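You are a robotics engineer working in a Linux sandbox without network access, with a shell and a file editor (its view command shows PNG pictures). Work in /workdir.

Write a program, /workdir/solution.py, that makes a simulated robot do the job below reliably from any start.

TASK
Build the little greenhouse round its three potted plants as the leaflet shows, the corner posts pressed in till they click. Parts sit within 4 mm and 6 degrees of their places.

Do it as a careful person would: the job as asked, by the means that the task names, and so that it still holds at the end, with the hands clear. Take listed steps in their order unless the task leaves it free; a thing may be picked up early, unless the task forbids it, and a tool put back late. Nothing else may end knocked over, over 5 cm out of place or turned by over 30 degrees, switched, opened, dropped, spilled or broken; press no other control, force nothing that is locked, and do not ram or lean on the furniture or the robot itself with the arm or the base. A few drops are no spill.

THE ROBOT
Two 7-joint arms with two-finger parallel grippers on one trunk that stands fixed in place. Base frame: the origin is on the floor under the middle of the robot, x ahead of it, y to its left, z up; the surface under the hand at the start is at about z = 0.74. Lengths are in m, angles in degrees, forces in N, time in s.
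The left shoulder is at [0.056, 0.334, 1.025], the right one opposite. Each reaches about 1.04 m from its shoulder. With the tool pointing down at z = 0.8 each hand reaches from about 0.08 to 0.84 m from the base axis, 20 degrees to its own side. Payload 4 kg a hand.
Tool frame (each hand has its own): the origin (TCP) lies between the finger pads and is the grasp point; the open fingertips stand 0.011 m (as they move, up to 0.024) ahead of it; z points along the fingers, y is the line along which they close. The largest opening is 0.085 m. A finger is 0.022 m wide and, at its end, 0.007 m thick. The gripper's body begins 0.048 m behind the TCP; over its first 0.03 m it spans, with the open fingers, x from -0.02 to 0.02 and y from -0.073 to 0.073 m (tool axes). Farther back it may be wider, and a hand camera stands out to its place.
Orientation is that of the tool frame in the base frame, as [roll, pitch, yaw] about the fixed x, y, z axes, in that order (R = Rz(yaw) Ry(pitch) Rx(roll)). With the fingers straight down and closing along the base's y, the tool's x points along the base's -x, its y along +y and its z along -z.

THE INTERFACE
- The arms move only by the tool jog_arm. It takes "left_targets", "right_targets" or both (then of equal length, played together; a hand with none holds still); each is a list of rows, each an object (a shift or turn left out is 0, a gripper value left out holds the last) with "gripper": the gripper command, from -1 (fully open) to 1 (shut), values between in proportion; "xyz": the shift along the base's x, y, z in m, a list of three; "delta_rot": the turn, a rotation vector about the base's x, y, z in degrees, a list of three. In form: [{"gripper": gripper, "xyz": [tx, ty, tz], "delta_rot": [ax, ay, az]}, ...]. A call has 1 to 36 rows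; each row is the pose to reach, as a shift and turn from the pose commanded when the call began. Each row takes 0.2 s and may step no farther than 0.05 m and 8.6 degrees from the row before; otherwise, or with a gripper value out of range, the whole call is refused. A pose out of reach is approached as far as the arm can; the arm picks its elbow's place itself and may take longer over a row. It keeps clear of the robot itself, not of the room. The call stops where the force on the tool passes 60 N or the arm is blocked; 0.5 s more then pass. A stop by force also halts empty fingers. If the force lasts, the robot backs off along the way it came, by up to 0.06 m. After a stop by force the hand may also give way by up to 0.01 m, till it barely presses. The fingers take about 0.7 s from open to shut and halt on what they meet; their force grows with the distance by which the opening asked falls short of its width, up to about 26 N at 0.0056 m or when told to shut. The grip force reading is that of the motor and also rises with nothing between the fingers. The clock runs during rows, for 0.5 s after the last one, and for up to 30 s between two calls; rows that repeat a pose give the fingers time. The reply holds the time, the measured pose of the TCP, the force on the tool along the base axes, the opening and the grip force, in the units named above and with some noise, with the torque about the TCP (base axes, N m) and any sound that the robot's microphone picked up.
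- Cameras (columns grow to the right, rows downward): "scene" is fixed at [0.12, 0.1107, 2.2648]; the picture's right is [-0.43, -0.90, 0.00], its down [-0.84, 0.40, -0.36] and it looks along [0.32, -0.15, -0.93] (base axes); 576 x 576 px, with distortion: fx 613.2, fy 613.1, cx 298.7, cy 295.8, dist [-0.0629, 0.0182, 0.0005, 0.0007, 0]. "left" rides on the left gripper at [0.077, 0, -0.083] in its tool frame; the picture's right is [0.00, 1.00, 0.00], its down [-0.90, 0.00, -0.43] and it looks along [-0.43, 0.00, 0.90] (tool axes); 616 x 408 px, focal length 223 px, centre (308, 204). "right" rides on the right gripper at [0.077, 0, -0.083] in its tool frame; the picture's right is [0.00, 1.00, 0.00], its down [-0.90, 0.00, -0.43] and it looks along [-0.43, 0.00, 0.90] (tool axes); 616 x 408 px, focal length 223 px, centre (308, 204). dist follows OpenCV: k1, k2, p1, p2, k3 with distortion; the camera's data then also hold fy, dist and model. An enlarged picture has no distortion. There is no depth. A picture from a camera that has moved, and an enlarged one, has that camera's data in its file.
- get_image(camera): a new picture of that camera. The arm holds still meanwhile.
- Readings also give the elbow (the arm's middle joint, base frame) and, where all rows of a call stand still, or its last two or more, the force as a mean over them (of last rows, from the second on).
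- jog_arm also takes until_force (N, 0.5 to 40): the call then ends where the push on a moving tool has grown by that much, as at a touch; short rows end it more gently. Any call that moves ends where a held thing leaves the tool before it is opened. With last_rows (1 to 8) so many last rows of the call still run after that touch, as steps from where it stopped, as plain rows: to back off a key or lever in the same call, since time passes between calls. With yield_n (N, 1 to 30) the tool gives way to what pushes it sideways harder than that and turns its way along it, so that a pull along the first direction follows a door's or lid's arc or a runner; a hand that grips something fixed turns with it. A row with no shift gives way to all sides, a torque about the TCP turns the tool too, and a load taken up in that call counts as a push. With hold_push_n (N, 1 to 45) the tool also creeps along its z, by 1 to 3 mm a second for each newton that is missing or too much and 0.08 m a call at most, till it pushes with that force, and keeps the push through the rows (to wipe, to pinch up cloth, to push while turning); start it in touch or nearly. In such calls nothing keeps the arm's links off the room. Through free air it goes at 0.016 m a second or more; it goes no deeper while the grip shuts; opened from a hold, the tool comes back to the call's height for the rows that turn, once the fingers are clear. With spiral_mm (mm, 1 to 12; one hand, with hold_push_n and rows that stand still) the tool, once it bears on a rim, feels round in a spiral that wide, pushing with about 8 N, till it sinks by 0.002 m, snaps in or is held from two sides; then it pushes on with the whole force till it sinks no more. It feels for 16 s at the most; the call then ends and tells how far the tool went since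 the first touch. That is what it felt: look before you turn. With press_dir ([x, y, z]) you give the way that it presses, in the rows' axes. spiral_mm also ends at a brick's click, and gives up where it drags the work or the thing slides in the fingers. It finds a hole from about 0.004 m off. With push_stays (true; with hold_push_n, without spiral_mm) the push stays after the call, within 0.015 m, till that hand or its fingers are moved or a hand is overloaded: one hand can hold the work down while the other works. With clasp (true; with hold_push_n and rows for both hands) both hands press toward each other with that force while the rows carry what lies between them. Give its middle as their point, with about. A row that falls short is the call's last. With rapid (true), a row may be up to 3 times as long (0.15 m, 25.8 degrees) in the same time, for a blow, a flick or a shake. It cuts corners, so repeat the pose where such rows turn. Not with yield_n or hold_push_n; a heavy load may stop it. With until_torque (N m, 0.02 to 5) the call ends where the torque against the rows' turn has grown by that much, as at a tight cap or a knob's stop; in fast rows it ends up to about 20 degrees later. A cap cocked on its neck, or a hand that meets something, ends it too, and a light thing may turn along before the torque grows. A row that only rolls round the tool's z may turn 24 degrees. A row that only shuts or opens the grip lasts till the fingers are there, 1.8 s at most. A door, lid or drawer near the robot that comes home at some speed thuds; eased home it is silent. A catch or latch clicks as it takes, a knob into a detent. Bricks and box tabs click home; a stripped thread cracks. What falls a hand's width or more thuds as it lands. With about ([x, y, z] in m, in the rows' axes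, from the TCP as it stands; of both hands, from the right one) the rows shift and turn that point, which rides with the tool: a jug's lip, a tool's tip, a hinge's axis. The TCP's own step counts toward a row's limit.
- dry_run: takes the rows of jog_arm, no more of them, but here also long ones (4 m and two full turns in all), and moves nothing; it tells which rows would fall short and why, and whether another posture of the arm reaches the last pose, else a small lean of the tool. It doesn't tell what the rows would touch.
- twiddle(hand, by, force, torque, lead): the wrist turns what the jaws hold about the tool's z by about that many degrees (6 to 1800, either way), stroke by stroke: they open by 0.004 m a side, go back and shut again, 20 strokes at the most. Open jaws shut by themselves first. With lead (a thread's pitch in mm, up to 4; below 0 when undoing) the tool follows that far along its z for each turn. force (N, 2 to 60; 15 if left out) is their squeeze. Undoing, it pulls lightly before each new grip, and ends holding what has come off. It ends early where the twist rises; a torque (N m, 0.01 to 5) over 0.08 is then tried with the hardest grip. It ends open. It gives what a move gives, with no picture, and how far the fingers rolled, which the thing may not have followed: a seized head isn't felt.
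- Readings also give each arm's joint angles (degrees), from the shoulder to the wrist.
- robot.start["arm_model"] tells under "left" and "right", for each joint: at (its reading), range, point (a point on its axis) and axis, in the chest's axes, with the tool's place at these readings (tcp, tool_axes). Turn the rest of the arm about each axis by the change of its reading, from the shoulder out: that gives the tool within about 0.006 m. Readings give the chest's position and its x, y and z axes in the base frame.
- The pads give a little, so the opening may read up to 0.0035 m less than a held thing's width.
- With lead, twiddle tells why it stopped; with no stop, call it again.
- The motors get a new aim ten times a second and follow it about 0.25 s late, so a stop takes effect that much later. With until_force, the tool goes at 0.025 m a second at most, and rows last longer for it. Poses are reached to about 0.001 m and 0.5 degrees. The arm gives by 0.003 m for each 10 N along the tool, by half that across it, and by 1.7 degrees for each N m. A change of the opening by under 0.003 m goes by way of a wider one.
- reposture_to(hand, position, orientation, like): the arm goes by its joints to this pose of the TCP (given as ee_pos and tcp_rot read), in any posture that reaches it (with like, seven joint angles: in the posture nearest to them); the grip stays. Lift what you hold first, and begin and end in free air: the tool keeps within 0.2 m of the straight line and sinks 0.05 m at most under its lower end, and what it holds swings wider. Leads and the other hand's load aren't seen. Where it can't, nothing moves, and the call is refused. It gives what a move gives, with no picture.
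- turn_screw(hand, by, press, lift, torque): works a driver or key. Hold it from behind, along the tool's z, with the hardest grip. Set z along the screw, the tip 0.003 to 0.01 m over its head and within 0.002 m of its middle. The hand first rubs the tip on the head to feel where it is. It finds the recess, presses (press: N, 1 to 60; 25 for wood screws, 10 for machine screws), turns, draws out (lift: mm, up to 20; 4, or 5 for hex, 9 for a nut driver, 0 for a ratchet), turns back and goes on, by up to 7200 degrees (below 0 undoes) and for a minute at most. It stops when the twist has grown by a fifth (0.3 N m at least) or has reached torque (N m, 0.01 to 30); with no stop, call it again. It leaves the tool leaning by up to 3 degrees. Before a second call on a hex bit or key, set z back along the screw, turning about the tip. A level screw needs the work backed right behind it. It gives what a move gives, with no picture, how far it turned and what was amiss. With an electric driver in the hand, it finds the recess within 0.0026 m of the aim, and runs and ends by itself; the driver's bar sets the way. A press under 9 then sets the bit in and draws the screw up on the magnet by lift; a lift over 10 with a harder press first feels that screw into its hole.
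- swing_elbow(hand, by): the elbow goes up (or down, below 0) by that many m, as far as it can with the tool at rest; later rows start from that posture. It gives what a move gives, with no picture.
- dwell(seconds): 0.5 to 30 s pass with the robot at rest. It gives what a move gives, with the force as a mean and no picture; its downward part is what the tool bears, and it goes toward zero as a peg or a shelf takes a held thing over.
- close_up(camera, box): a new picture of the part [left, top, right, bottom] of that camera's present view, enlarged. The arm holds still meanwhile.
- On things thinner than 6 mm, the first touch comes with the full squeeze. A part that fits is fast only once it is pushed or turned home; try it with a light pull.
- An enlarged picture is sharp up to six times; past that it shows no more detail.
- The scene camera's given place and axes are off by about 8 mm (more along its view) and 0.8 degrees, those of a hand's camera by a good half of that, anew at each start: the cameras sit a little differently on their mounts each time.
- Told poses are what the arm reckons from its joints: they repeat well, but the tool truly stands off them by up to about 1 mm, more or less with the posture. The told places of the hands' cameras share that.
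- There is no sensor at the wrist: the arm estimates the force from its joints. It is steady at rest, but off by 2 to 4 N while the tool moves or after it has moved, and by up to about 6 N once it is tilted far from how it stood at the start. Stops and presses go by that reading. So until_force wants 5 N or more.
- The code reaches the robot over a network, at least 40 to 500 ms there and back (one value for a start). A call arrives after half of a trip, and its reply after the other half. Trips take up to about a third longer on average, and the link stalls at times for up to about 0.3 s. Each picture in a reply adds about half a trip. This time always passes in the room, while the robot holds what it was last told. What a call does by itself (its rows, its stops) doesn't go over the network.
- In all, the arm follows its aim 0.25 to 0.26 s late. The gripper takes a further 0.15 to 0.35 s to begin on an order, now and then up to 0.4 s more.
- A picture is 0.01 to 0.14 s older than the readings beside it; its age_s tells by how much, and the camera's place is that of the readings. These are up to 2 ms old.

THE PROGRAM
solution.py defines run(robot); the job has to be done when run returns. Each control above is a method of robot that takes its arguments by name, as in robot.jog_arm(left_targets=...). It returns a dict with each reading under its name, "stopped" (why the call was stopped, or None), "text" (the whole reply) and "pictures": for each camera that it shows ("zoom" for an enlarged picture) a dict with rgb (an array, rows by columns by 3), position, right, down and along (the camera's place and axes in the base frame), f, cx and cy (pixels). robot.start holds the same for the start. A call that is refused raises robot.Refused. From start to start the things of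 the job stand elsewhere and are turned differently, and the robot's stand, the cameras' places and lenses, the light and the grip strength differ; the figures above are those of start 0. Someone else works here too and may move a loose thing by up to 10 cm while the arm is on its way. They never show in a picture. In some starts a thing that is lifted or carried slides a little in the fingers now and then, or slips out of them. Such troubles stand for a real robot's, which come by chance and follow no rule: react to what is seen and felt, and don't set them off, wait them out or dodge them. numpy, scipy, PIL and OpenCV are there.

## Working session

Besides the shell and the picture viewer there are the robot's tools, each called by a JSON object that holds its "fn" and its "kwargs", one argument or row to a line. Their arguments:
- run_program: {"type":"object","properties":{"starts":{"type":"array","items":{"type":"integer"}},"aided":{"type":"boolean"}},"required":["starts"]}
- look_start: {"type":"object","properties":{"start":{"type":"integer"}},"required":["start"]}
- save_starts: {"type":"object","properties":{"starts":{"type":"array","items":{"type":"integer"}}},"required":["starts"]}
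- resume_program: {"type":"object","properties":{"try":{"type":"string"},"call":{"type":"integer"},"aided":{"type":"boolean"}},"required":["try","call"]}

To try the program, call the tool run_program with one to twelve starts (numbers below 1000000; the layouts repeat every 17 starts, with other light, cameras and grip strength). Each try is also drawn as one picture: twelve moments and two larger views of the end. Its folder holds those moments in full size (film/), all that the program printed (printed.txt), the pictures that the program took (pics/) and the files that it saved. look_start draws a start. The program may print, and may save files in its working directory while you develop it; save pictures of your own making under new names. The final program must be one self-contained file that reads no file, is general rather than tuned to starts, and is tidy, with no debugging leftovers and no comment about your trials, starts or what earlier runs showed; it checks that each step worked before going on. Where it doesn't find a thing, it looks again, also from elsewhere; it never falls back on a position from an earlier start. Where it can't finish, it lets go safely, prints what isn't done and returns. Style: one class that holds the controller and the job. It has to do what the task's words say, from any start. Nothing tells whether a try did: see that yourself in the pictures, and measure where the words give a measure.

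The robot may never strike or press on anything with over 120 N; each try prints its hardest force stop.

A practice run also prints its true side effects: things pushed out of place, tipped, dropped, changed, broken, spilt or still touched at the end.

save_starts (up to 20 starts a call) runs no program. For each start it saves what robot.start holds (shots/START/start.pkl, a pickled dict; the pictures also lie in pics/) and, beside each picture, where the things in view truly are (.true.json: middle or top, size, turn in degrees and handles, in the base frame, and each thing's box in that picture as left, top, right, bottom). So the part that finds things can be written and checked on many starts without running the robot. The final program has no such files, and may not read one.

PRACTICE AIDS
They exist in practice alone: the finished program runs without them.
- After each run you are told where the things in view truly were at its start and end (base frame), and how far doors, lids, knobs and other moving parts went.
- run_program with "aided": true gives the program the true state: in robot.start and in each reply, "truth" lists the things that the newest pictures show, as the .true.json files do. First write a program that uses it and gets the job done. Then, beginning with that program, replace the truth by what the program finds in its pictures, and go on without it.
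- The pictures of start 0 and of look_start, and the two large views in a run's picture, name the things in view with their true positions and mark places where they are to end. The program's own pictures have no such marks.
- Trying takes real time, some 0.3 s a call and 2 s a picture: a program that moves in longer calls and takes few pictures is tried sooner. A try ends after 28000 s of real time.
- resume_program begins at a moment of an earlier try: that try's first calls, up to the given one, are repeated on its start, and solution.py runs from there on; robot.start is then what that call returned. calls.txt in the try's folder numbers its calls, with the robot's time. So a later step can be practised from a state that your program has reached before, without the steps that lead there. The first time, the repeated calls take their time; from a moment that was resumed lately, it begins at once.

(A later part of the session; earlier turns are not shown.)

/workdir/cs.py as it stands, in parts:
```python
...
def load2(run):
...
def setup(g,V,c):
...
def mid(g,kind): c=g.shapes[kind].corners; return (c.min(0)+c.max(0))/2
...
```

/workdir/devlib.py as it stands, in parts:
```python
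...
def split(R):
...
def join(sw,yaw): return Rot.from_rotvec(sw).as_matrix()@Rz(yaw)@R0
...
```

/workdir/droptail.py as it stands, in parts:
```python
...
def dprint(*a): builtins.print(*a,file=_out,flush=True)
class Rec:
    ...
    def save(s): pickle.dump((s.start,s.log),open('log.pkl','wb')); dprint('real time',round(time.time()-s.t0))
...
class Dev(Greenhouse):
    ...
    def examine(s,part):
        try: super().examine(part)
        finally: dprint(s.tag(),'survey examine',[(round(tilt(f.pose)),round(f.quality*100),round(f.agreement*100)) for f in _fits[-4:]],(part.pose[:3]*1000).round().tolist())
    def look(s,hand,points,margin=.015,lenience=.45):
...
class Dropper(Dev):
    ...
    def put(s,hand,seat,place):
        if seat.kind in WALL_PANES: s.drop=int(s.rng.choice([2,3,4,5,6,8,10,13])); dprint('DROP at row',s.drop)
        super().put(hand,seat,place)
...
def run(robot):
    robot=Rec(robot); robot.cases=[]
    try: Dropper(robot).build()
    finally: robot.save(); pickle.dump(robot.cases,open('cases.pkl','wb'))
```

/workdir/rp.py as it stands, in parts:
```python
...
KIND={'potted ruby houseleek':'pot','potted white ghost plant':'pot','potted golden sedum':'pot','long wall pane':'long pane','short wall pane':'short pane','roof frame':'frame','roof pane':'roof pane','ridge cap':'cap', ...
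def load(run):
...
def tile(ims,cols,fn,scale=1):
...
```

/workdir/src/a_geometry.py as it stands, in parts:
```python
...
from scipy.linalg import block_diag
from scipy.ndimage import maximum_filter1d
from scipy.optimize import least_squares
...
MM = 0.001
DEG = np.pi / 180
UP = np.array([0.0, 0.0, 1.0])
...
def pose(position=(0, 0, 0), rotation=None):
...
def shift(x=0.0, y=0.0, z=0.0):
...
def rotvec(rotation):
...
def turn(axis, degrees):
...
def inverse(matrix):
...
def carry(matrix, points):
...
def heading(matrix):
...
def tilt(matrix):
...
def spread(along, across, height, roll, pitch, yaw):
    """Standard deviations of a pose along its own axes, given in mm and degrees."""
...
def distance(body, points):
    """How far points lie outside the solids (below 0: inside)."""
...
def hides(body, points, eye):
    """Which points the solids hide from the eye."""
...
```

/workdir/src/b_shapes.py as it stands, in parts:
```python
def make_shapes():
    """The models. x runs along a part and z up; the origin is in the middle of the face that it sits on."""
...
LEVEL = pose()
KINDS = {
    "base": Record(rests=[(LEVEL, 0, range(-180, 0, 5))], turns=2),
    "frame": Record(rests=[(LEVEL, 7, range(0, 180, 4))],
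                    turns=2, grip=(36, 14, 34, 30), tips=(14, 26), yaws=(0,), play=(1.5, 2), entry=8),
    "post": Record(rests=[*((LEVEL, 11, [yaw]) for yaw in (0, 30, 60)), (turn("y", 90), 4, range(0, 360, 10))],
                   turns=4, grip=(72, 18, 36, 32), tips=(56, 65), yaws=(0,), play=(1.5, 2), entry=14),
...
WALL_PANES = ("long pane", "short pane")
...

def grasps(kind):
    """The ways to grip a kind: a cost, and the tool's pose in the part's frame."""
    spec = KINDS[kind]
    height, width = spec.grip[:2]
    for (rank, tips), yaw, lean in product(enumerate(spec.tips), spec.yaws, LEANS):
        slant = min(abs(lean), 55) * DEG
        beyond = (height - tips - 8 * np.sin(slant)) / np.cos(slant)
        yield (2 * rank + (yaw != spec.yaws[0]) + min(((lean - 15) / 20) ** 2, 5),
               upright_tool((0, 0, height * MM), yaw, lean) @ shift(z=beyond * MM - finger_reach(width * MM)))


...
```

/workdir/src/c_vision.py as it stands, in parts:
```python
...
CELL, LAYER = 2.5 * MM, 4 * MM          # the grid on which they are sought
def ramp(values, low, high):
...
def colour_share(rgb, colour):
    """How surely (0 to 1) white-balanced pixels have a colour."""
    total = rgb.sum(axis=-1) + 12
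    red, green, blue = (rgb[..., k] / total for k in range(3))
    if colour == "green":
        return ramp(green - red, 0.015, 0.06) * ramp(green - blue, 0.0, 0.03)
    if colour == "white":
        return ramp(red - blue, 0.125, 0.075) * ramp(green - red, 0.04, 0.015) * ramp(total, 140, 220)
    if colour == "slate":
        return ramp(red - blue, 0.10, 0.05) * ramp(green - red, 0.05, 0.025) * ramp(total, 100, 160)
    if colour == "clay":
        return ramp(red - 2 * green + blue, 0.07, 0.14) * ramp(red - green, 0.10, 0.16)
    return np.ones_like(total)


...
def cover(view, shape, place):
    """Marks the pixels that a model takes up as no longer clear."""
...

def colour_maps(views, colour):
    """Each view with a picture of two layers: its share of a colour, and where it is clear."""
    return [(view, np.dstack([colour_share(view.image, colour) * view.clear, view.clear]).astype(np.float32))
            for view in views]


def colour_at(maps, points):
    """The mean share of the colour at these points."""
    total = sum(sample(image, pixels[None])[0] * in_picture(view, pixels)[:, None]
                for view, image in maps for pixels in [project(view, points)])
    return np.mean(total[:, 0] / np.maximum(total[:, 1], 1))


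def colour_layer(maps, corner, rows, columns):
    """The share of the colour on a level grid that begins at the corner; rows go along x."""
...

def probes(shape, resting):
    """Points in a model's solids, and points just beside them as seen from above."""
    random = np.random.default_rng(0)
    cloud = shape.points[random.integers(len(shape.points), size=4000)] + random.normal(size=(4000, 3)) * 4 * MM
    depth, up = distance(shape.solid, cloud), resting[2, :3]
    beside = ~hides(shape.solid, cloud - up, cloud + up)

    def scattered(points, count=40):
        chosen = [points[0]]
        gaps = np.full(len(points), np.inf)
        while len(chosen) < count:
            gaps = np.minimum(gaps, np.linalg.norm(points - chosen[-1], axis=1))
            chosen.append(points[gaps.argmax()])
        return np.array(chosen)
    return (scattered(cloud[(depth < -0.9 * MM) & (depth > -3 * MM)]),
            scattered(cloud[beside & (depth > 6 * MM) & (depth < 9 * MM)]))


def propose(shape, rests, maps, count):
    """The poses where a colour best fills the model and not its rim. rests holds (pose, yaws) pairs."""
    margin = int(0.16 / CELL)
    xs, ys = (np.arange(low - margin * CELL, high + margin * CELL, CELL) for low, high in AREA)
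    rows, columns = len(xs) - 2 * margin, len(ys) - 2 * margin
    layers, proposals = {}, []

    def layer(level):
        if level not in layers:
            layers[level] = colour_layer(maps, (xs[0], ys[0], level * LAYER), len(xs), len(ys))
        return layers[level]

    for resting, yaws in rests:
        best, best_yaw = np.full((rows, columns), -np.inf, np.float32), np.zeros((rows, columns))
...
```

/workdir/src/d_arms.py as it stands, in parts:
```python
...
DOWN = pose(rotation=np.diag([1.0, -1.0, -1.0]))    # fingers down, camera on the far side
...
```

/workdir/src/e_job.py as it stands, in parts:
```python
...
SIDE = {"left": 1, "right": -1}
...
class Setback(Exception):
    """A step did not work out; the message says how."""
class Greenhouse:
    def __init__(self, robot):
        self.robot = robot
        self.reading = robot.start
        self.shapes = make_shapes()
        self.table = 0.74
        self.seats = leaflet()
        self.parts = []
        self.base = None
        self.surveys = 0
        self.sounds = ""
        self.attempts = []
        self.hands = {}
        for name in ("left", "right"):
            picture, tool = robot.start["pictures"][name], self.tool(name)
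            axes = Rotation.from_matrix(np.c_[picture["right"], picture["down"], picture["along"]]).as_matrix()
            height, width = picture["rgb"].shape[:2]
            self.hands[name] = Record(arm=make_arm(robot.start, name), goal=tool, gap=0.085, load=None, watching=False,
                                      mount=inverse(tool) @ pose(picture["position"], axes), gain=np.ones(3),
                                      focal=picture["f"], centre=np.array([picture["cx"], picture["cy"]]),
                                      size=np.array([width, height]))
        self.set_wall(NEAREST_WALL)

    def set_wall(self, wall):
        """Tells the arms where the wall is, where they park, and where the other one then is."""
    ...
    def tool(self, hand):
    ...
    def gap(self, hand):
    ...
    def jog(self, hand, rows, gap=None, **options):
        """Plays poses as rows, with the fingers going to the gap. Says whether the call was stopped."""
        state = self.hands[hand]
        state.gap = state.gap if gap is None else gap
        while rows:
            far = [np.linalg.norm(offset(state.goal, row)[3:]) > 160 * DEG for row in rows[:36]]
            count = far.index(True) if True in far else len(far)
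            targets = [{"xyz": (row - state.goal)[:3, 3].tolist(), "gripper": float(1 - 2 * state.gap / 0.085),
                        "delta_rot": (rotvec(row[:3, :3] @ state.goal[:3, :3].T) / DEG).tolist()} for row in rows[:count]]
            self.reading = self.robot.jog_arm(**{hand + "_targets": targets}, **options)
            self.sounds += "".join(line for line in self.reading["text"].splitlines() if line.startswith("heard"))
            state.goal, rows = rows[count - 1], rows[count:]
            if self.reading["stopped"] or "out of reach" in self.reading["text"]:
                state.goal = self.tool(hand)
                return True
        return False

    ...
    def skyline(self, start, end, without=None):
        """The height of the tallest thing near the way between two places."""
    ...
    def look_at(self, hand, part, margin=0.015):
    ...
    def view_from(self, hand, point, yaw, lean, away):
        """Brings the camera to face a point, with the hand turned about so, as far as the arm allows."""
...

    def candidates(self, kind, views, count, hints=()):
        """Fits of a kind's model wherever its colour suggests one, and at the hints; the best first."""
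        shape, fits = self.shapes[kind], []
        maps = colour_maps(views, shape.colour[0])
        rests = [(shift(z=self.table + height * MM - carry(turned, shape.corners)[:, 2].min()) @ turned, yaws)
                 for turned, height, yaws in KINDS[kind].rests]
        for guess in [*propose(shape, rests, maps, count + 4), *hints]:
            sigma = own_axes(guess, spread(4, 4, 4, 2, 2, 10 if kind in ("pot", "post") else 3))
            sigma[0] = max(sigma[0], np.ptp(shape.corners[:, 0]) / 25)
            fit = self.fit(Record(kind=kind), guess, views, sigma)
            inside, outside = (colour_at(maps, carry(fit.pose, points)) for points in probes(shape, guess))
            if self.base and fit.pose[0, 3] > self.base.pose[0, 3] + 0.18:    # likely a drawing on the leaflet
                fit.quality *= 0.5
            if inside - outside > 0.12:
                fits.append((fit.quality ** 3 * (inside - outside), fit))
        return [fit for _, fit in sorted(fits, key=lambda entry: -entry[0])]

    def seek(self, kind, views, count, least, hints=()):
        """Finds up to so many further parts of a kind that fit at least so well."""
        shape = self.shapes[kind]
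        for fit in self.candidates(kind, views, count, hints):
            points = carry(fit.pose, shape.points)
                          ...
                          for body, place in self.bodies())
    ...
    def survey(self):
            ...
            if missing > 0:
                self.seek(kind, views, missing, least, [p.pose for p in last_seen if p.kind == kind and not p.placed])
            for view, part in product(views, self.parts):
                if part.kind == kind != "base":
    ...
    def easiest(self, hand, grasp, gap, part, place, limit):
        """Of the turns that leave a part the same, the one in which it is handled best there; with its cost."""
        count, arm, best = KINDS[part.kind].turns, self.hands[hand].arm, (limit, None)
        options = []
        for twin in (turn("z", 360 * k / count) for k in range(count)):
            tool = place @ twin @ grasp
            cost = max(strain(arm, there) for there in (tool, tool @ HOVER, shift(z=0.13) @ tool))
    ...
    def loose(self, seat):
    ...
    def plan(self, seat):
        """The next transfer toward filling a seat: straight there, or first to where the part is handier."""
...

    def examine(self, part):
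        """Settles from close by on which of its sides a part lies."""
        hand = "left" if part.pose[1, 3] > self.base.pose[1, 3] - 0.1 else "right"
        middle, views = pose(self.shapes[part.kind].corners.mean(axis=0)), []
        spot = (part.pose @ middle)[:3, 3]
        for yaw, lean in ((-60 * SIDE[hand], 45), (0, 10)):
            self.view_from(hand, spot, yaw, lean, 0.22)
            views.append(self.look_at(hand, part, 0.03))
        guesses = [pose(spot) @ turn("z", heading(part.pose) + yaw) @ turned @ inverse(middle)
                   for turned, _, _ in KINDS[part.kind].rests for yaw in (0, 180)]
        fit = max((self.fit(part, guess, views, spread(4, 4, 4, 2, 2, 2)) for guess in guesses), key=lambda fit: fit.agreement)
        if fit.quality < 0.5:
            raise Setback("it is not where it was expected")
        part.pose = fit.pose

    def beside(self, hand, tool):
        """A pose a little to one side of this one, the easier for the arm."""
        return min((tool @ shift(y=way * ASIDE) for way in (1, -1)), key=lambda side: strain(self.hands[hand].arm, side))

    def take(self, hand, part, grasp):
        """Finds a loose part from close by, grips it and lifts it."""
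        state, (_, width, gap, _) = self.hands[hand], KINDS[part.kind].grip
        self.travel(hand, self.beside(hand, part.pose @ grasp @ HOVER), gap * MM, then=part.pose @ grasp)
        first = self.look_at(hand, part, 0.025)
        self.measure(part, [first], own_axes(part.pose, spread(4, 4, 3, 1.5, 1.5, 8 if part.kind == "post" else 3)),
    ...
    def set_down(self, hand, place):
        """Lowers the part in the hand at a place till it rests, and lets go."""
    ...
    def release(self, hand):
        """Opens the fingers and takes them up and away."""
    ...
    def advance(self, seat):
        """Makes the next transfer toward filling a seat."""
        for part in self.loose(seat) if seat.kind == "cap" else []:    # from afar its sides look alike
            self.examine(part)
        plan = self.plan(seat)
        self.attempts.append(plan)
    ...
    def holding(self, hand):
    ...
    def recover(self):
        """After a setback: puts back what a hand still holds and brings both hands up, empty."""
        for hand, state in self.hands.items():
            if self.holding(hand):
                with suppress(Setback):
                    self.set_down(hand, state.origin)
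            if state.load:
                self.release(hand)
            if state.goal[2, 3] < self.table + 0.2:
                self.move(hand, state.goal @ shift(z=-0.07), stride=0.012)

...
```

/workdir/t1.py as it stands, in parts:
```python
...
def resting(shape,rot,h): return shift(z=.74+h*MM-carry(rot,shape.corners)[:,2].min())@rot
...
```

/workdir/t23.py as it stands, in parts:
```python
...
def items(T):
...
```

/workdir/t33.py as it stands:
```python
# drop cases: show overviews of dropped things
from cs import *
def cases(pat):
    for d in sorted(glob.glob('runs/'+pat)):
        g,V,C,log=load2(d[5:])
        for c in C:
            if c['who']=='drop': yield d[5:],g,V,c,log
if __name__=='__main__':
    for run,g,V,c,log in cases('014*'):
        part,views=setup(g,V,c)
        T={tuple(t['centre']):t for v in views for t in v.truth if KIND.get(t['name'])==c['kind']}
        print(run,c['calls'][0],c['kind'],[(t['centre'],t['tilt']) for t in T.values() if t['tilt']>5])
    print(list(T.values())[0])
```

```bash
cd /workdir && python3 - <<'E'
s=open('src/c_vision.py').read()
old=s[s.index('def probes(shape, resting):'):s.index('def propose(')]
new='''def scattered(points, count=40):
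    """So many of the points, spread as widely as can be."""
    chosen = [points[0]]
    gaps = np.full(len(points), np.inf)
    while len(chosen) < count:
        gaps = np.minimum(gaps, np.linalg.norm(points - chosen[-1], axis=1))
        chosen.append(points[gaps.argmax()])
    return np.array(chosen)


def probes(shape, resting=None):
    """Points in a model's solids, and points just outside them: beside them, if it is known how it rests."""
    random = np.random.default_rng(0)
    if resting is None:
        cloud = random.uniform(shape.corners.min(axis=0) - 9 * MM, shape.corners.max(axis=0) + 9 * MM, (40000, 3))
    else:
        cloud = shape.points[random.integers(len(shape.points), size=4000)] + random.normal(size=(4000, 3)) * 4 * MM
    depth = distance(shape.solid, cloud)
    beside = resting is None or ~hides(shape.solid, cloud - resting[2, :3], cloud + resting[2, :3])
    return (scattered(cloud[(depth < -0.9 * MM) & (depth > -3 * MM)]),
            scattered(cloud[beside & (depth > 6 * MM) & (depth < 9 * MM)]))


'''
s=s.replace(old,new)
s=s.rstrip('\n')+'''


def tumble(shape, maps, spot, radius, count):
    """The poses at any tilt, near a spot on the table, where a colour best fills the model and not its rim."""
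    random, cell = np.random.default_rng(0), np.array([CELL, CELL, LAYER])
    corner, size = spot - (radius, radius, 0), (np.array([2 * radius, 2 * radius, 0.14]) / cell).astype(int)
    sharp = np.dstack([colour_layer(maps, corner + k * LAYER * UP, *size[:2]) for k in range(size[2])])
    sharp[[0, -1]] = sharp[:, [0, -1]] = sharp[..., -1] = 0
    blurred, odds = gaussian_filter(sharp, (1.5, 1.5, 0.7)), sharp.ravel().astype(float) ** 4 + 1e-12
    inside, outside = probes(shape)
    middle, variance = inside.mean(axis=0), inside.var(axis=0)
    levers = np.sqrt(variance.sum() - variance) + 5 * MM

    def scores(turns, places, field):
        points = (np.vstack([inside, outside]) - middle) @ turns.as_matrix().transpose(0, 2, 1) + places[:, None]
        shares = field[tuple(np.clip(np.rint(points / cell).astype(int), 0, size - 1).T)]
        sunk = np.maximum(-points[:, :len(inside), 2].min(axis=1), 0)
        return shares[:len(inside)].mean(axis=0) - shares[len(inside):].mean(axis=0) - 30 * sunk

    turns = Rotation.random(60000, random)
    seeds = np.c_[np.unravel_index(random.choice(sharp.size, len(turns), p=odds / odds.sum()), size)] * cell
    places = seeds - turns.apply(random.choice(inside - middle, len(turns)))
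    keep = np.argsort(-scores(turns, places, blurred))[:500]
    for step in np.geomspace(10, 1, 40) * MM:    # each of these climbs by itself
        steps = random.normal(size=(20 * len(keep), 6)) * np.tile(np.linspace(0, step, 20), len(keep))[:, None]
        parents = keep.repeat(20)
        turns, places = turns[parents] * Rotation.from_rotvec(steps[:, 3:] / levers), places[parents] + steps[:, :3]
        merit = scores(turns, places, blurred if step > 3 * MM else sharp)
        keep = 20 * np.arange(len(keep)) + merit.reshape(-1, 20).argmax(axis=1)
    chosen = []
    for k in keep[np.argsort(-merit[keep])]:
        if all(np.linalg.norm(places[k] - places[other]) > 0.012 for other in chosen):
            chosen.append(k)
    return [pose(corner + places[k], turns[k].as_matrix()) @ pose(-middle) for k in chosen[:count]]
'''
old=s[s.index('def colour_maps('):s.index('def colour_at(')]
new='''def colour_maps(views, colour):
    """Each view with a picture of two layers: its share of a colour, and where it is clear."""
    return [(view, np.dstack([colour_share(view.image, colour) * view.clear, view.clear]).astype(np.float32))
            for view in views]


'''
s=s.replace('''    if colour == "slate":''','''    if colour == "bright white":    # stands out against the slate too
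        return colour_share(rgb, "white") * ramp(total, 250, 600)
    if colour == "slate":''')
open('src/c_vision.py','w').write(s)
s=open('src/a_geometry.py').read()
s=s.replace('from scipy.ndimage import maximum_filter1d','from scipy.ndimage import gaussian_filter, maximum_filter1d')
open('src/a_geometry.py','w').write(s)
E
grep -n "def propose" -A3 src/c_vision.py | head; tail -c 300 src/c_vision.py; head -3 src/d_arms.py
```

```text
231:def propose(shape, rests, maps, count):
232-    """The poses where a colour best fills the model and not its rim. rests holds (pose, yaws) pairs."""
233-    margin = int(0.16 / CELL)
234-    xs, ys = (np.arange(low - margin * CELL, high + margin * CELL, CELL) for low, high in AREA)
-1, 20).argmax(axis=1)
    chosen = []
    for k in keep[np.argsort(-merit[keep])]:
        if all(np.linalg.norm(places[k] - places[other]) > 0.012 for other in chosen):
            chosen.append(k)
    return [pose(corner + places[k], turns[k].as_matrix()) @ pose(-middle) for k in chosen[:count]]
# ---------------------------------------------------------------- arms

DOWN = pose(rotation=np.diag([1.0, -1.0, -1.0]))    # fingers down, camera on the far side
```

```bash
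cd /workdir && python3 - <<'E'
s=open('src/e_job.py').read()
def rep(old,new):
    global s
    assert s.count(old)==1,(s.count(old),old)
    s=s.replace(old,new)
rep('''        self.attempts = []
        self.hands = {}''','''        self.attempts = []
        self.falls = []
        self.hands = {}''')
rep('''    def candidates(self, kind, views, count, hints=()):
        """Fits of a kind's model wherever its colour suggests one, and at the hints; the best first."""
        shape, fits = self.shapes[kind], []
        maps = colour_maps(views, shape.colour[0])
''','''    def strays(self, kind, views, spots, radius):
        """Guesses of how a fallen part may lie near one of these spots."""
        shape = self.shapes[kind]
        maps = colour_maps(views, "bright white" if shape.colour[0] == "white" else shape.colour[0])
        return maps, [guess for x, y, _ in spots for guess in tumble(shape, maps, np.array([x, y, self.table]), radius, 6)]

    def candidates(self, kind, views, count, hints, spots):
        """Fits of a kind's model where its colour suggests one, at the hints and near the spots; the best first."""
        shape, fits = self.shapes[kind], []
        maps, strays = self.strays(kind, views, spots, 0.22) if spots else (colour_maps(views, shape.colour[0]), [])
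''')
rep("count + 4), *hints]:","count + 4), *hints, *strays]:")
rep("def seek(self, kind, views, count, least, hints=()):","def seek(self, kind, views, count, least, hints=(), spots=()):")
rep("self.candidates(kind, views, count, hints):","self.candidates(kind, views, count, hints, spots):")
rep('''                self.seek(kind, views, missing, least, [p.pose for p in last_seen if p.kind == kind and not p.placed])
''','''                self.seek(kind, views, missing, least, [p.pose for p in last_seen if p.kind == kind and not p.placed],
                          [spot for fallen, spot in self.falls if fallen == kind and least == 0.45])
''')
old=s[s.index('    def examine(self, part):'):s.index('    def beside(self')]
rep(old,'''    def examine(self, part):
        """Settles from close by which way round a part lies."""
        hand = "left" if part.pose[1, 3] > self.base.pose[1, 3] - 0.1 else "right"
        middle, views = pose(self.shapes[part.kind].corners.mean(axis=0)), []
        spot = (part.pose @ middle)[:3, 3]
        away = 0.12 + 1.3 * (self.skyline(pose(spot), pose(spot)) - self.table)
        for yaw, lean in ((-60 * SIDE[hand], 45), (0, 10)):
            self.view_from(hand, spot, yaw, lean, away)
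            views.append(self.look_at(hand, part, 0.03))
        guesses = [pose(spot) @ turn("z", heading(part.pose) + yaw) @ turned @ inverse(middle)
                   for turned, _, _ in KINDS[part.kind].rests for yaw in (0, 180)]
        if any(fallen == part.kind for fallen, _ in self.falls):
            for view, other in product(views, self.parts[1:]):
                if other is not part:
                    cover(view, self.shapes[other.kind], other.pose)
            guesses = [part.pose, *guesses, *self.strays(part.kind, views, [spot], 0.12)[1][:2]]
            guesses += [guess @ middle @ turn("x", 180) @ inverse(middle) for guess in guesses[:1] + guesses[-2:]]
        sigma = spread(4, 4, 4, 2, 2, 15 if part.kind == "post" else 2)
        fit = max((self.fit(part, guess, views, sigma) for guess in guesses), key=lambda fit: fit.agreement)
        if fit.quality < 0.5:
            raise Setback("it is not where it was expected")
        part.pose = fit.pose

''')
rep('''        for part in self.loose(seat) if seat.kind == "cap" else []:    # from afar its sides look alike
            self.examine(part)
''','''        for part in self.loose(seat):
            if part.kind == "cap" or (self.falls and tilt(part.pose) > 20):    # from afar their sides look alike
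                self.examine(part)
''')
rep('''            if self.holding(hand):
                with suppress(Setback):
                    self.set_down(hand, state.origin)
            if state.load:
                self.release(hand)
''','''            if self.holding(hand):
                with suppress(Setback):
                    self.set_down(hand, state.origin)
            if state.load:
                self.falls.append((state.load.kind, state.goal[:3, 3]))
                self.release(hand)
''')
rep('''        count, arm, best = KINDS[part.kind].turns, self.hands[hand].arm, (limit, None)
        options = []
        for twin in (turn("z", 360 * k / count) for k in range(count)):
''','''        arm, best, options = self.hands[hand].arm, (limit, None), []
        for twin in twins(part.kind):
''')
open('src/e_job.py','w').write(s)
s=open('src/b_shapes.py').read()
rep('''def grasps(kind):''','''def twins(kind):
    """The turns that leave a part the same."""
    count = KINDS[kind].turns
    flips = [LEVEL, shift(z=93 * MM) @ turn("x", 180)] if kind in WALL_PANES else [LEVEL]
    return [flip @ turn("z", 360 * k / count) for flip in flips for k in range(count)]


def grasps(kind):''')
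rep('''lacks''','lacks') if 0 else None
open('src/b_shapes.py','w').write(s)
s=open('src/c_vision.py').read()
rep('2 * radius, 0.14]','2 * radius, 0.2]')
open('src/c_vision.py','w').write(s)
E
cat > droptail2.txt <<'E'

class Dropper(Dev):
    """drops parts once on their way, and goes on past seats that fail"""
    def jog(s,hand,rows,gap=None,**o):
        k=getattr(s,'drop',None)
        if k is None or not s.hands[hand].load or len(rows)<6: return super().jog(hand,rows,gap,**o)
        k=max(3,min(33,int(k*len(rows)))); dprint('DROP at row',k,'of',len(rows))
        s.drop=None; st=s.hands[hand]; rows=(rows+rows[-1:]*3)[:k+3]
        g=1-2*(s.gap(hand)+.008)/.085
        T=[{"xyz":(r-st.goal)[:3,3].tolist(),"gripper":1.0 if i<k-2 else g,"delta_rot":(rotvec(r[:3,:3]@st.goal[:3,:3].T)/DEG).tolist()} for i,r in enumerate(rows)]
        s.reading=s.robot.jog_arm(**{hand+'_targets':T}); st.gap=0
        s.reading=s.robot.jog_arm(**{hand+'_targets':[{"gripper":1.0}]*3}); st.goal=s.tool(hand)
        return True
    def put(s,hand,seat,place):
        if any(seat is x for x in s.todo):
            s.todo=[x for x in s.todo if x is not seat]; s.drop=s.rng.uniform(.25,1)
        super().put(hand,seat,place)
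    def survey(s):
        super().survey()
        L=[r.get('truth') or [] for n,k,r in s.robot.log[-30:] if isinstance(r,dict)]
        T={tuple(t['centre']):t for l in L for t in l if t['name'] in _K and t['tilt']>8}
        dprint('TILTED',[(t['name'][:10],t['centre'],t['tilt']) for t in T.values()],'FOUND',[(p.kind,carry(p.pose,s.shapes[p.kind].corners.mean(0)).round(3).tolist(),round(tilt(p.pose))) for p in s.parts if not p.placed and tilt(p.pose)>8])
    def overviews(s):
        V=super().overviews()
        if s.falls: s.robot.cases.append(dict(who='drop',kind=s.falls[-1][0],guess=pose(s.falls[-1][1]),falls=list(s.falls),calls=[v.call for v in V],others=[(p.kind,p.pose,p.placed) for p in s.parts],mounts={h:(x.mount,x.gain) for h,x in s.hands.items()}))
        return V
    def build(s):
        s.rng=np.random.default_rng(int(s.robot.start['pictures']['scene']['rgb'].sum()))
        s.todo=[s.seats[i] for i in WHICH(s.rng)]; surveyed=False
        for seat in s.seats:
            setbacks=0
            if not s.todo and not getattr(s,'open',0): break
            s.open=any(seat is x for x in s.todo)
            while not seat.part and setbacks<5:
                try:
                    if not surveyed: s.survey(); surveyed=True
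                    s.advance(seat)
                except (Setback,s.robot.Refused) as e:
                    setbacks+=1; surveyed=False; s.recover()
            if s.open or not seat.part: print(seat.name,'ok' if seat.part else 'LOST',setbacks); dprint('RESULT',seat.name,bool(seat.part),setbacks)
            s.open=0
            if not seat.part and seat.kind!='pot': break
import sys
def run(robot):
    robot=Rec(robot); robot.cases=[]
    try: Dropper(robot).build()
    finally: robot.save(); pickle.dump(robot.cases,open('cases.pkl','wb'))
E
cat > mkdrop.sh <<'E'
#!/bin/bash
cd /workdir; (sed '/^import sys/,$d' devtail.py; echo "WHICH=lambda r: $1"; cat droptail2.txt) > droptail.py; ./build.sh droptail.py
E
chmod +x mkdrop.sh; sed -i 's/for f in _fits\[-4:\]\],(part.pose/for f in _fits[-10:]],(part.pose/' devtail.py
cat > t37.py <<'E'
# offline: survey on drop cases
from t33 import *
def one(a):
    run,c0=a; g,V,C,log=load2(run); c=[c for c in C if c['who']=='drop' and c['calls'][0]==c0][0]
    part,views=setup(g,V,c); g.parts.pop(); kind=c['kind']
    if 'falls' in c: g.falls=c['falls']
    else:
        n=max(i for i in range(c0) if isinstance(log[i][2],dict) and log[i][0]=='jog_arm' and (log[i][1].get('left_targets',[{}])[-1].get('gripper')==.8 or 'left the tool' in log[i][2]['text']))
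        g.falls=[(kind,np.array(log[n][2]['left_ee_pos']))]
    g.overviews=lambda: views; g.name_plants=lambda v: 0; t0=time.time(); g.survey()
    T={tuple(t['centre']):t for v in views for t in v.truth if KIND.get(t['name'])==kind}; o=[]
    for p in g.parts:
        if p.kind==kind and not p.placed:
            m=carry(p.pose,mid(g,kind)); tt=min(T.values(),key=lambda t:np.linalg.norm(m-t['centre']))
            o.append(f"d{np.linalg.norm(m-tt['centre'])*1000:.0f} t{tilt(p.pose):.0f}/{tt['tilt']}")
    seat=[s for s in g.seats if s.kind==kind][-1]; g.set_wall(g.base.pose[1,3]-.625); t1=time.time()
    g.parts=[p for p in g.parts if p.kind!=kind or p.placed or tilt(p.pose)>6]
    try: p=g.plan(seat); o.append(f'plan {p.hand} {p.cost:.0f} lean {tilt(p.grasp@DOWN):.0f} t{tilt(p.start@p.grasp@DOWN):.0f} {p.final}')
    except Setback as e: o.append(str(e))
    return f"{run[9:]} {c0} {kind[:5]} {t1-t0:.0f}s {time.time()-t1:.0f}s {[t['tilt'] for t in T.values()]} "+' | '.join(o)
if __name__=='__main__':
    from multiprocessing import Pool
    A=[(a[0],a[3]['calls'][0]) for a in cases(sys.argv[1]) if (a[0][9:],a[3]['calls'][0]) not in {('68',252),('69',288),('70',164),('73',297),('81',328),('73',207)}]
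    for r in Pool(2).imap(one,A): print(r,flush=True)
E
python3 t37.py '014*'
```

```text
68 164 short 15s 1s [88, 1] d1 t93/88 | d107 t102/1 | plan left 3 lean 30 t50 True
68 208 short 15s 1s [88, 99] d2 t93/88 | d1 t99/99 | no hand can take it to its place
68 296 long  19s 1s [0, 77] d1 t104/77 | no hand can take it to its place
69 162 short 16s 0s [90, 1] d1 t1/1 | it was not found
69 206 short 14s 0s [90, 90] d18 t4/90 | d180 t74/90 | plan right 10 lean 37 t71 True
69 251 long  17s 0s [19, 3] d1 t2/3 | d1 t163/19 | plan left 39 lean 45 t47 True
70 208 short 14s 1s [113, 3] d1 t2/3 | d1 t113/113 | no hand can take it to its place
70 252 long  17s 0s [39, 2] d1 t0/2 | d1 t38/39 | plan right 2 lean 12 t39 True
70 299 long  17s 0s [39, 96] d1 t38/39 | d1 t95/96 | plan right 2 lean 12 t40 True
71 164 short 14s 0s [111, 1] d2 t1/1 | d3 t68/111 | no hand can take it to its place
71 208 short 14s 1s [110, 90] d4 t86/90 | d103 t92/90 | no hand can take it to its place
71 252 long  17s 0s [3, 49] d2 t3/3 | d2 t130/49 | no hand can take it to its place
71 296 long  17s 0s [7, 51] d1 t130/51 | d10 t1/7 | no hand can take it to its place
73 163 short 14s 1s [1, 91] d1 t1/1 | d1 t90/91 | no hand can take it to its place
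73 251 long  19s 0s [1, 96] d1 t1/1 | it was not found
81 121 post 20s 0s [96, 0, 0, 0] d3 t1/0 | d189 t0/0 | it was not found
81 186 short 20s 0s [33, 0] d3 t1/0 | d2 t33/33 | plan left 1 lean 12 t31 True
81 230 short 21s 1s [73, 90] d2 t73/73 | d1 t90/90 | no hand can take it to its place
81 274 long  25s 0s [3, 90] d1 t4/3 | d30 t3/90 | it was not found
```

```bash
cd /workdir && cat > t38.py <<'E'
from t37 import *
_c=Greenhouse.candidates
def cand(s,kind,views,count,hints,spots):
    R=_c(s,kind,views,count,hints,spots)
    if kind==s.falls[-1][0]: print(' ',count,len(spots),[(carry(f.pose,mid(s,kind)).round(3).tolist(),round(tilt(f.pose)),round(float(f.quality),2),round(float(f.agreement),2)) for f in R[:4]])
    return R
Greenhouse.candidates=cand
for a in sys.argv[1:]: r,n=a.split(':'); print(one((r,int(n))))
E
python3 t38.py 014_start81:121 014_start81:274 014_start73:251 014_start69:251 | cut -c1-260
```

```text
  2 0 [([0.684, 0.3, 0.811], 1, 0.8, 0.34), ([0.684, 0.3, 0.812], 1, 0.78, 0.34), ([0.629, -0.067, 0.807], 0, 0.92, 0.31), ([0.325, -0.306, 0.751], 90, 0.5, 0.1)]
  1 1 [([0.615, 0.016, 0.784], 142, 0.55, 0.2), ([0.477, 0.245, 0.808], 0, 0.55, 0.15), ([0.604, 0.035, 0.818], 166, 0.5, 0.15), ([0.607, 0.03, 0.815], 4, 0.48, 0.17)]
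81 121 post 19s 0s [96, 0, 0, 0] d3 t1/0 | d189 t0/0 | it was not found
  2 0 [([0.58, 0.332, 0.795], 4, 0.79, 0.38), ([0.58, 0.332, 0.795], 3, 0.76, 0.37), ([0.692, 0.335, 0.796], 3, 0.31, 0.15), ([0.553, 0.287, 0.796], 1, 0.3, 0.11)]
  1 1 [([0.652, 0.337, 0.807], 177, 0.43, 0.19), ([0.709, 0.332, 0.81], 34, 0.33, 0.13), ([0.692, 0.335, 0.796], 3, 0.31, 0.15), ([0.58, 0.325, 0.796], 3, 0.38, 0.36)]
  1 0 [([0.692, 0.335, 0.796], 3, 0.31, 0.15), ([0.58, 0.325, 0.796], 3, 0.38, 0.36), ([0.553, 0.287, 0.797], 1, 0.3, 0.11), ([0.566, 0.257, 0.795], 0, 0.23, 0.09)]
81 274 long  24s 0s [3, 90] d1 t4/3 | d30 t3/90 | it was not found
  2 0 [([0.579, 0.38, 0.795], 1, 0.79, 0.34), ([0.579, 0.38, 0.795], 1, 0.78, 0.34), ([0.579, 0.38, 0.795], 1, 0.77, 0.33), ([0.53, 0.497, 0.796], 0, 0.44, 0.23)]
  1 1 [([0.731, 0.539, 0.865], 83, 0.44, 0.09), ([0.754, 0.501, 0.863], 101, 0.25, 0.14), ([0.67, 0.375, 0.795], 1, 0.19, 0.08), ([0.67, 0.375, 0.796], 1, 0.18, 0.07)]
  1 0 [([0.67, 0.375, 0.795], 1, 0.19, 0.08), ([0.67, 0.375, 0.796], 1, 0.18, 0.07), ([0.636, 0.351, 0.795], 1, 0.17, 0.07), ([0.786, 0.031, 0.795], 1, 0.12, 0.12)]
73 251 long  18s 0s [1, 96] d1 t1/1 | it was not found
  2 0 [([0.682, 0.28, 0.795], 2, 0.88, 0.45), ([0.682, 0.28, 0.795], 2, 0.88, 0.45), ([0.682, 0.28, 0.795], 2, 0.88, 0.45), ([0.678, 0.153, 0.8], 4, 0.48, 0.2)]
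  1 1 [([0.666, 0.272, 0.792], 19, 0.99, 0.47), ([0.665, 0.272, 0.793], 163, 0.92, 0.51), ([0.677, 0.154, 0.799], 4, 0.42, 0.17), ([0.684, 0.279, 0.804], 169, 0.35, 0.22)]
69 251 long  16s 0s [19, 3] d1 t2/3 | d1 t163/19 | plan left 39 lean 45 t47 True
```

```bash
cd /workdir && cat > t39.py <<'E'
from t33 import *
def prep(a):
    run,c0=a; g,V,C,log=load2(run); c=[c for c in C if c['who']=='drop' and c['calls'][0]==c0][0]
    part,views=setup(g,V,c); g.parts.pop(); kind=c['kind']; shape=g.shapes[kind]
    for v in views:
        for p in g.parts:
            if p.kind!='base': cover(v,g.shapes[p.kind],p.pose)
    n=max(i for i in range(c0) if isinstance(log[i][2],dict) and log[i][0]=='jog_arm' and (log[i][1].get('left_targets',[{}])[-1].get('gripper')==.8 or 'left the tool' in log[i][2]['text']))
    spot=np.array(log[n][2]['left_ee_pos']); spot[2]=g.table
    maps=colour_maps(views,'bright white' if kind=='post' else 'green'); radius=.22
    corner=spot-(radius,radius,0); n=int(2*radius/CELL); L=[]
    for k in range(50):
        total=0
        for view,image in maps:
            lens = np.r_[np.c_[view.focal * np.eye(2), view.centre], [UP]]
            plane = lens @ inverse(view.camera)[:3] @ np.c_[(0, CELL, 0, 0), (CELL, 0, 0, 0), (*(corner+k*LAYER*UP), 1)]
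            total = total + cv2.warpPerspective(image, plane, (n,n), flags=cv2.INTER_LINEAR | cv2.WARP_INVERSE_MAP)
        L.append(total)
    T={tuple(t['centre']):t for v in views for t in v.truth if KIND.get(t['name'])==kind and t['tilt']>15}
    return dict(name=f'{run[9:]}/{c0}',kind=kind,corner=corner,vol=np.stack(L,2).astype('f2'),T=list(T.values()))
if __name__=='__main__':
    from multiprocessing import Pool
    A=[(a[0],a[3]['calls'][0]) for a in cases('014*') if (a[0][9:],a[3]['calls'][0]) not in {('68',252),('69',288),('70',164),('73',297),('81',328),('73',207),('69',162)}]
    pickle.dump(Pool(2).map(prep,A),open('v/vols.pkl','wb'))
E
python3 t39.py
cat > t40.py <<'E'
from cs import *
SH=make_shapes(); D=pickle.load(open('v/vols.pkl','rb'))
def search(d,seed,floor=1,N=60000,chains=500,dog=0,blur=1.5,halve=0,top=10,rounds=40,kids=20,pw=4):
    shape=SH[d['kind']]; v=d['vol'].astype('f4'); sharp=gaussian_filter(v[...,0]/np.maximum(v[...,1],floor),(.7,.7,0))
    random, cell = np.random.default_rng(seed), np.array([CELL, CELL, LAYER]); size=np.array(sharp.shape)
    sharp[[0, -1]] = sharp[:, [0, -1]] = sharp[..., -1] = 0
    thin=np.maximum(sharp-gaussian_filter(sharp,(4,4,0)),0)
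    blurred, odds = gaussian_filter(sharp, (blur, blur, blur/2)), (thin if dog else sharp).ravel().astype(float) ** pw + 1e-12
    inside, outside = probes(shape)
    middle, variance = inside.mean(axis=0), inside.var(axis=0)
    levers = np.sqrt(variance.sum() - variance) + 5 * MM
    wide=gaussian_filter(thin,(3,3,2))*3
    def scores(turns, places, field):
        P=(inside if field is wide else np.vstack([inside, outside])) - middle
        points = P @ turns.as_matrix().transpose(0, 2, 1) + places[:, None]
        shares = field[tuple(np.clip(np.rint(points / cell).astype(int), 0, size - 1).T)]
        sunk = np.maximum(-points[:, :len(inside), 2].min(axis=1), 0)
        return shares[:len(inside)].mean(axis=0) - (0 if field is wide else shares[len(inside):].mean(axis=0)) - 30 * sunk
    turns = Rotation.random(N, random)
    seeds = np.c_[np.unravel_index(random.choice(sharp.size, len(turns), p=odds / odds.sum()), size)] * cell
    places = seeds - turns.apply(random.choice(inside - middle, len(turns)))
    keep = np.argsort(-scores(turns, places, wide if dog>1 else blurred))[:chains]
    for step in np.geomspace(top, 1, rounds) * MM:
        steps = random.normal(size=(kids * len(keep), 6)) * np.tile(np.linspace(0, step, kids), len(keep))[:, None]
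        parents = keep.repeat(kids)
        turns, places = turns[parents] * Rotation.from_rotvec(steps[:, 3:] / levers), places[parents] + steps[:, :3]
        merit = scores(turns, places, wide if dog>1 and step>6*MM else blurred if step > 3 * MM else sharp)
        keep = kids * np.arange(len(keep)) + merit.reshape(-1, kids).argmax(axis=1)
        if halve: keep=keep[np.argsort(-merit[keep])[:int(len(keep)*halve)+10]]
    chosen = []
    for k in keep[np.argsort(-merit[keep])]:
        if all(np.linalg.norm(places[k] - places[other]) > 0.012 for other in chosen): chosen.append(k)
    R=[pose(d['corner'] + places[k], turns[k].as_matrix()) @ pose(-middle) for k in chosen[:6]]
    c=shape.corners; m=(c.min(0)+c.max(0))/2
    return any(np.linalg.norm(carry(T,m)-t['centre'])<.009 and abs(abs(tilt(T)-90)-abs(t['tilt']-90))<8 for T in R for t in d['T'][-1:])
def job(a): return search(D[a[0]],a[1],**a[2])
if __name__=='__main__':
    from multiprocessing import Pool
    P=Pool(2); print([d['name'] for d in D])
    for o in eval(sys.argv[1]):
        t=time.time(); R=np.array(P.map(job,[(i,s,o) for i in range(len(D)) for s in range(2)])).reshape(-1,2).sum(1)
        print(o,R,R.sum(),round((time.time()-t)/len(D),1),flush=True)
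E
python3 t40.py "[{},dict(floor=2),dict(floor=2,dog=1),dict(floor=2,dog=2,top=15),dict(floor=2,dog=2,top=15,chains=3000,halve=.9,kids=12)]"
```

```text
['68/164', '68/208', '68/296', '69/206', '69/251', '70/208', '70/252', '70/299', '71/164', '71/208', '71/252', '71/296', '73/163', '73/251', '81/121', '81/186', '81/230', '81/274']
{} [2 2 2 0 1 0 0 2 2 2 2 2 2 1 0 0 2 1] 23 2.7
{'floor': 2} [2 2 2 2 1 2 2 2 2 1 2 2 2 2 0 2 2 2] 32 2.7
{'floor': 2, 'dog': 1} [2 2 2 2 2 2 2 2 2 2 2 2 2 2 0 2 2 2] 34 2.8
{'floor': 2, 'dog': 2, 'top': 15} [2 2 2 2 2 2 2 2 2 2 2 2 2 2 0 2 2 2] 34 2.1
{'floor': 2, 'dog': 2, 'top': 15, 'chains': 3000, 'halve': 0.9, 'kids': 12} [2 2 2 2 2 2 2 2 2 2 2 2 2 2 0 2 0 2] 32 1.5
```

```bash
cd /workdir && cat > t41.py <<'E'
from t40 import *
d=D[14]; v=d['vol'].astype('f4'); s=v[...,0]/np.maximum(v[...,1],2)
print(d['corner'],d['T'])
ims=[np.hstack([s[::-1,::-1,k] for k in(6,9,12)]),np.hstack([v[::-1,::-1,k,1]/4 for k in(6,9,12)])]
cv2.imwrite('v/a.png',cv2.resize((np.vstack(ims)*255).clip(0,255).astype('u1'),None,fx=2,fy=2))
E
python3 t41.py
```

```text
[ 0.296 -0.288  0.74 ] [{'name': 'corner post', 'centre': [0.622, 0.006, 0.776], 'size': [0.018, 0.018, 0.116], 'yaw': -144.0, 'tilt': 96, 'foot_top_z': [0.76, 0.793]}]
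```

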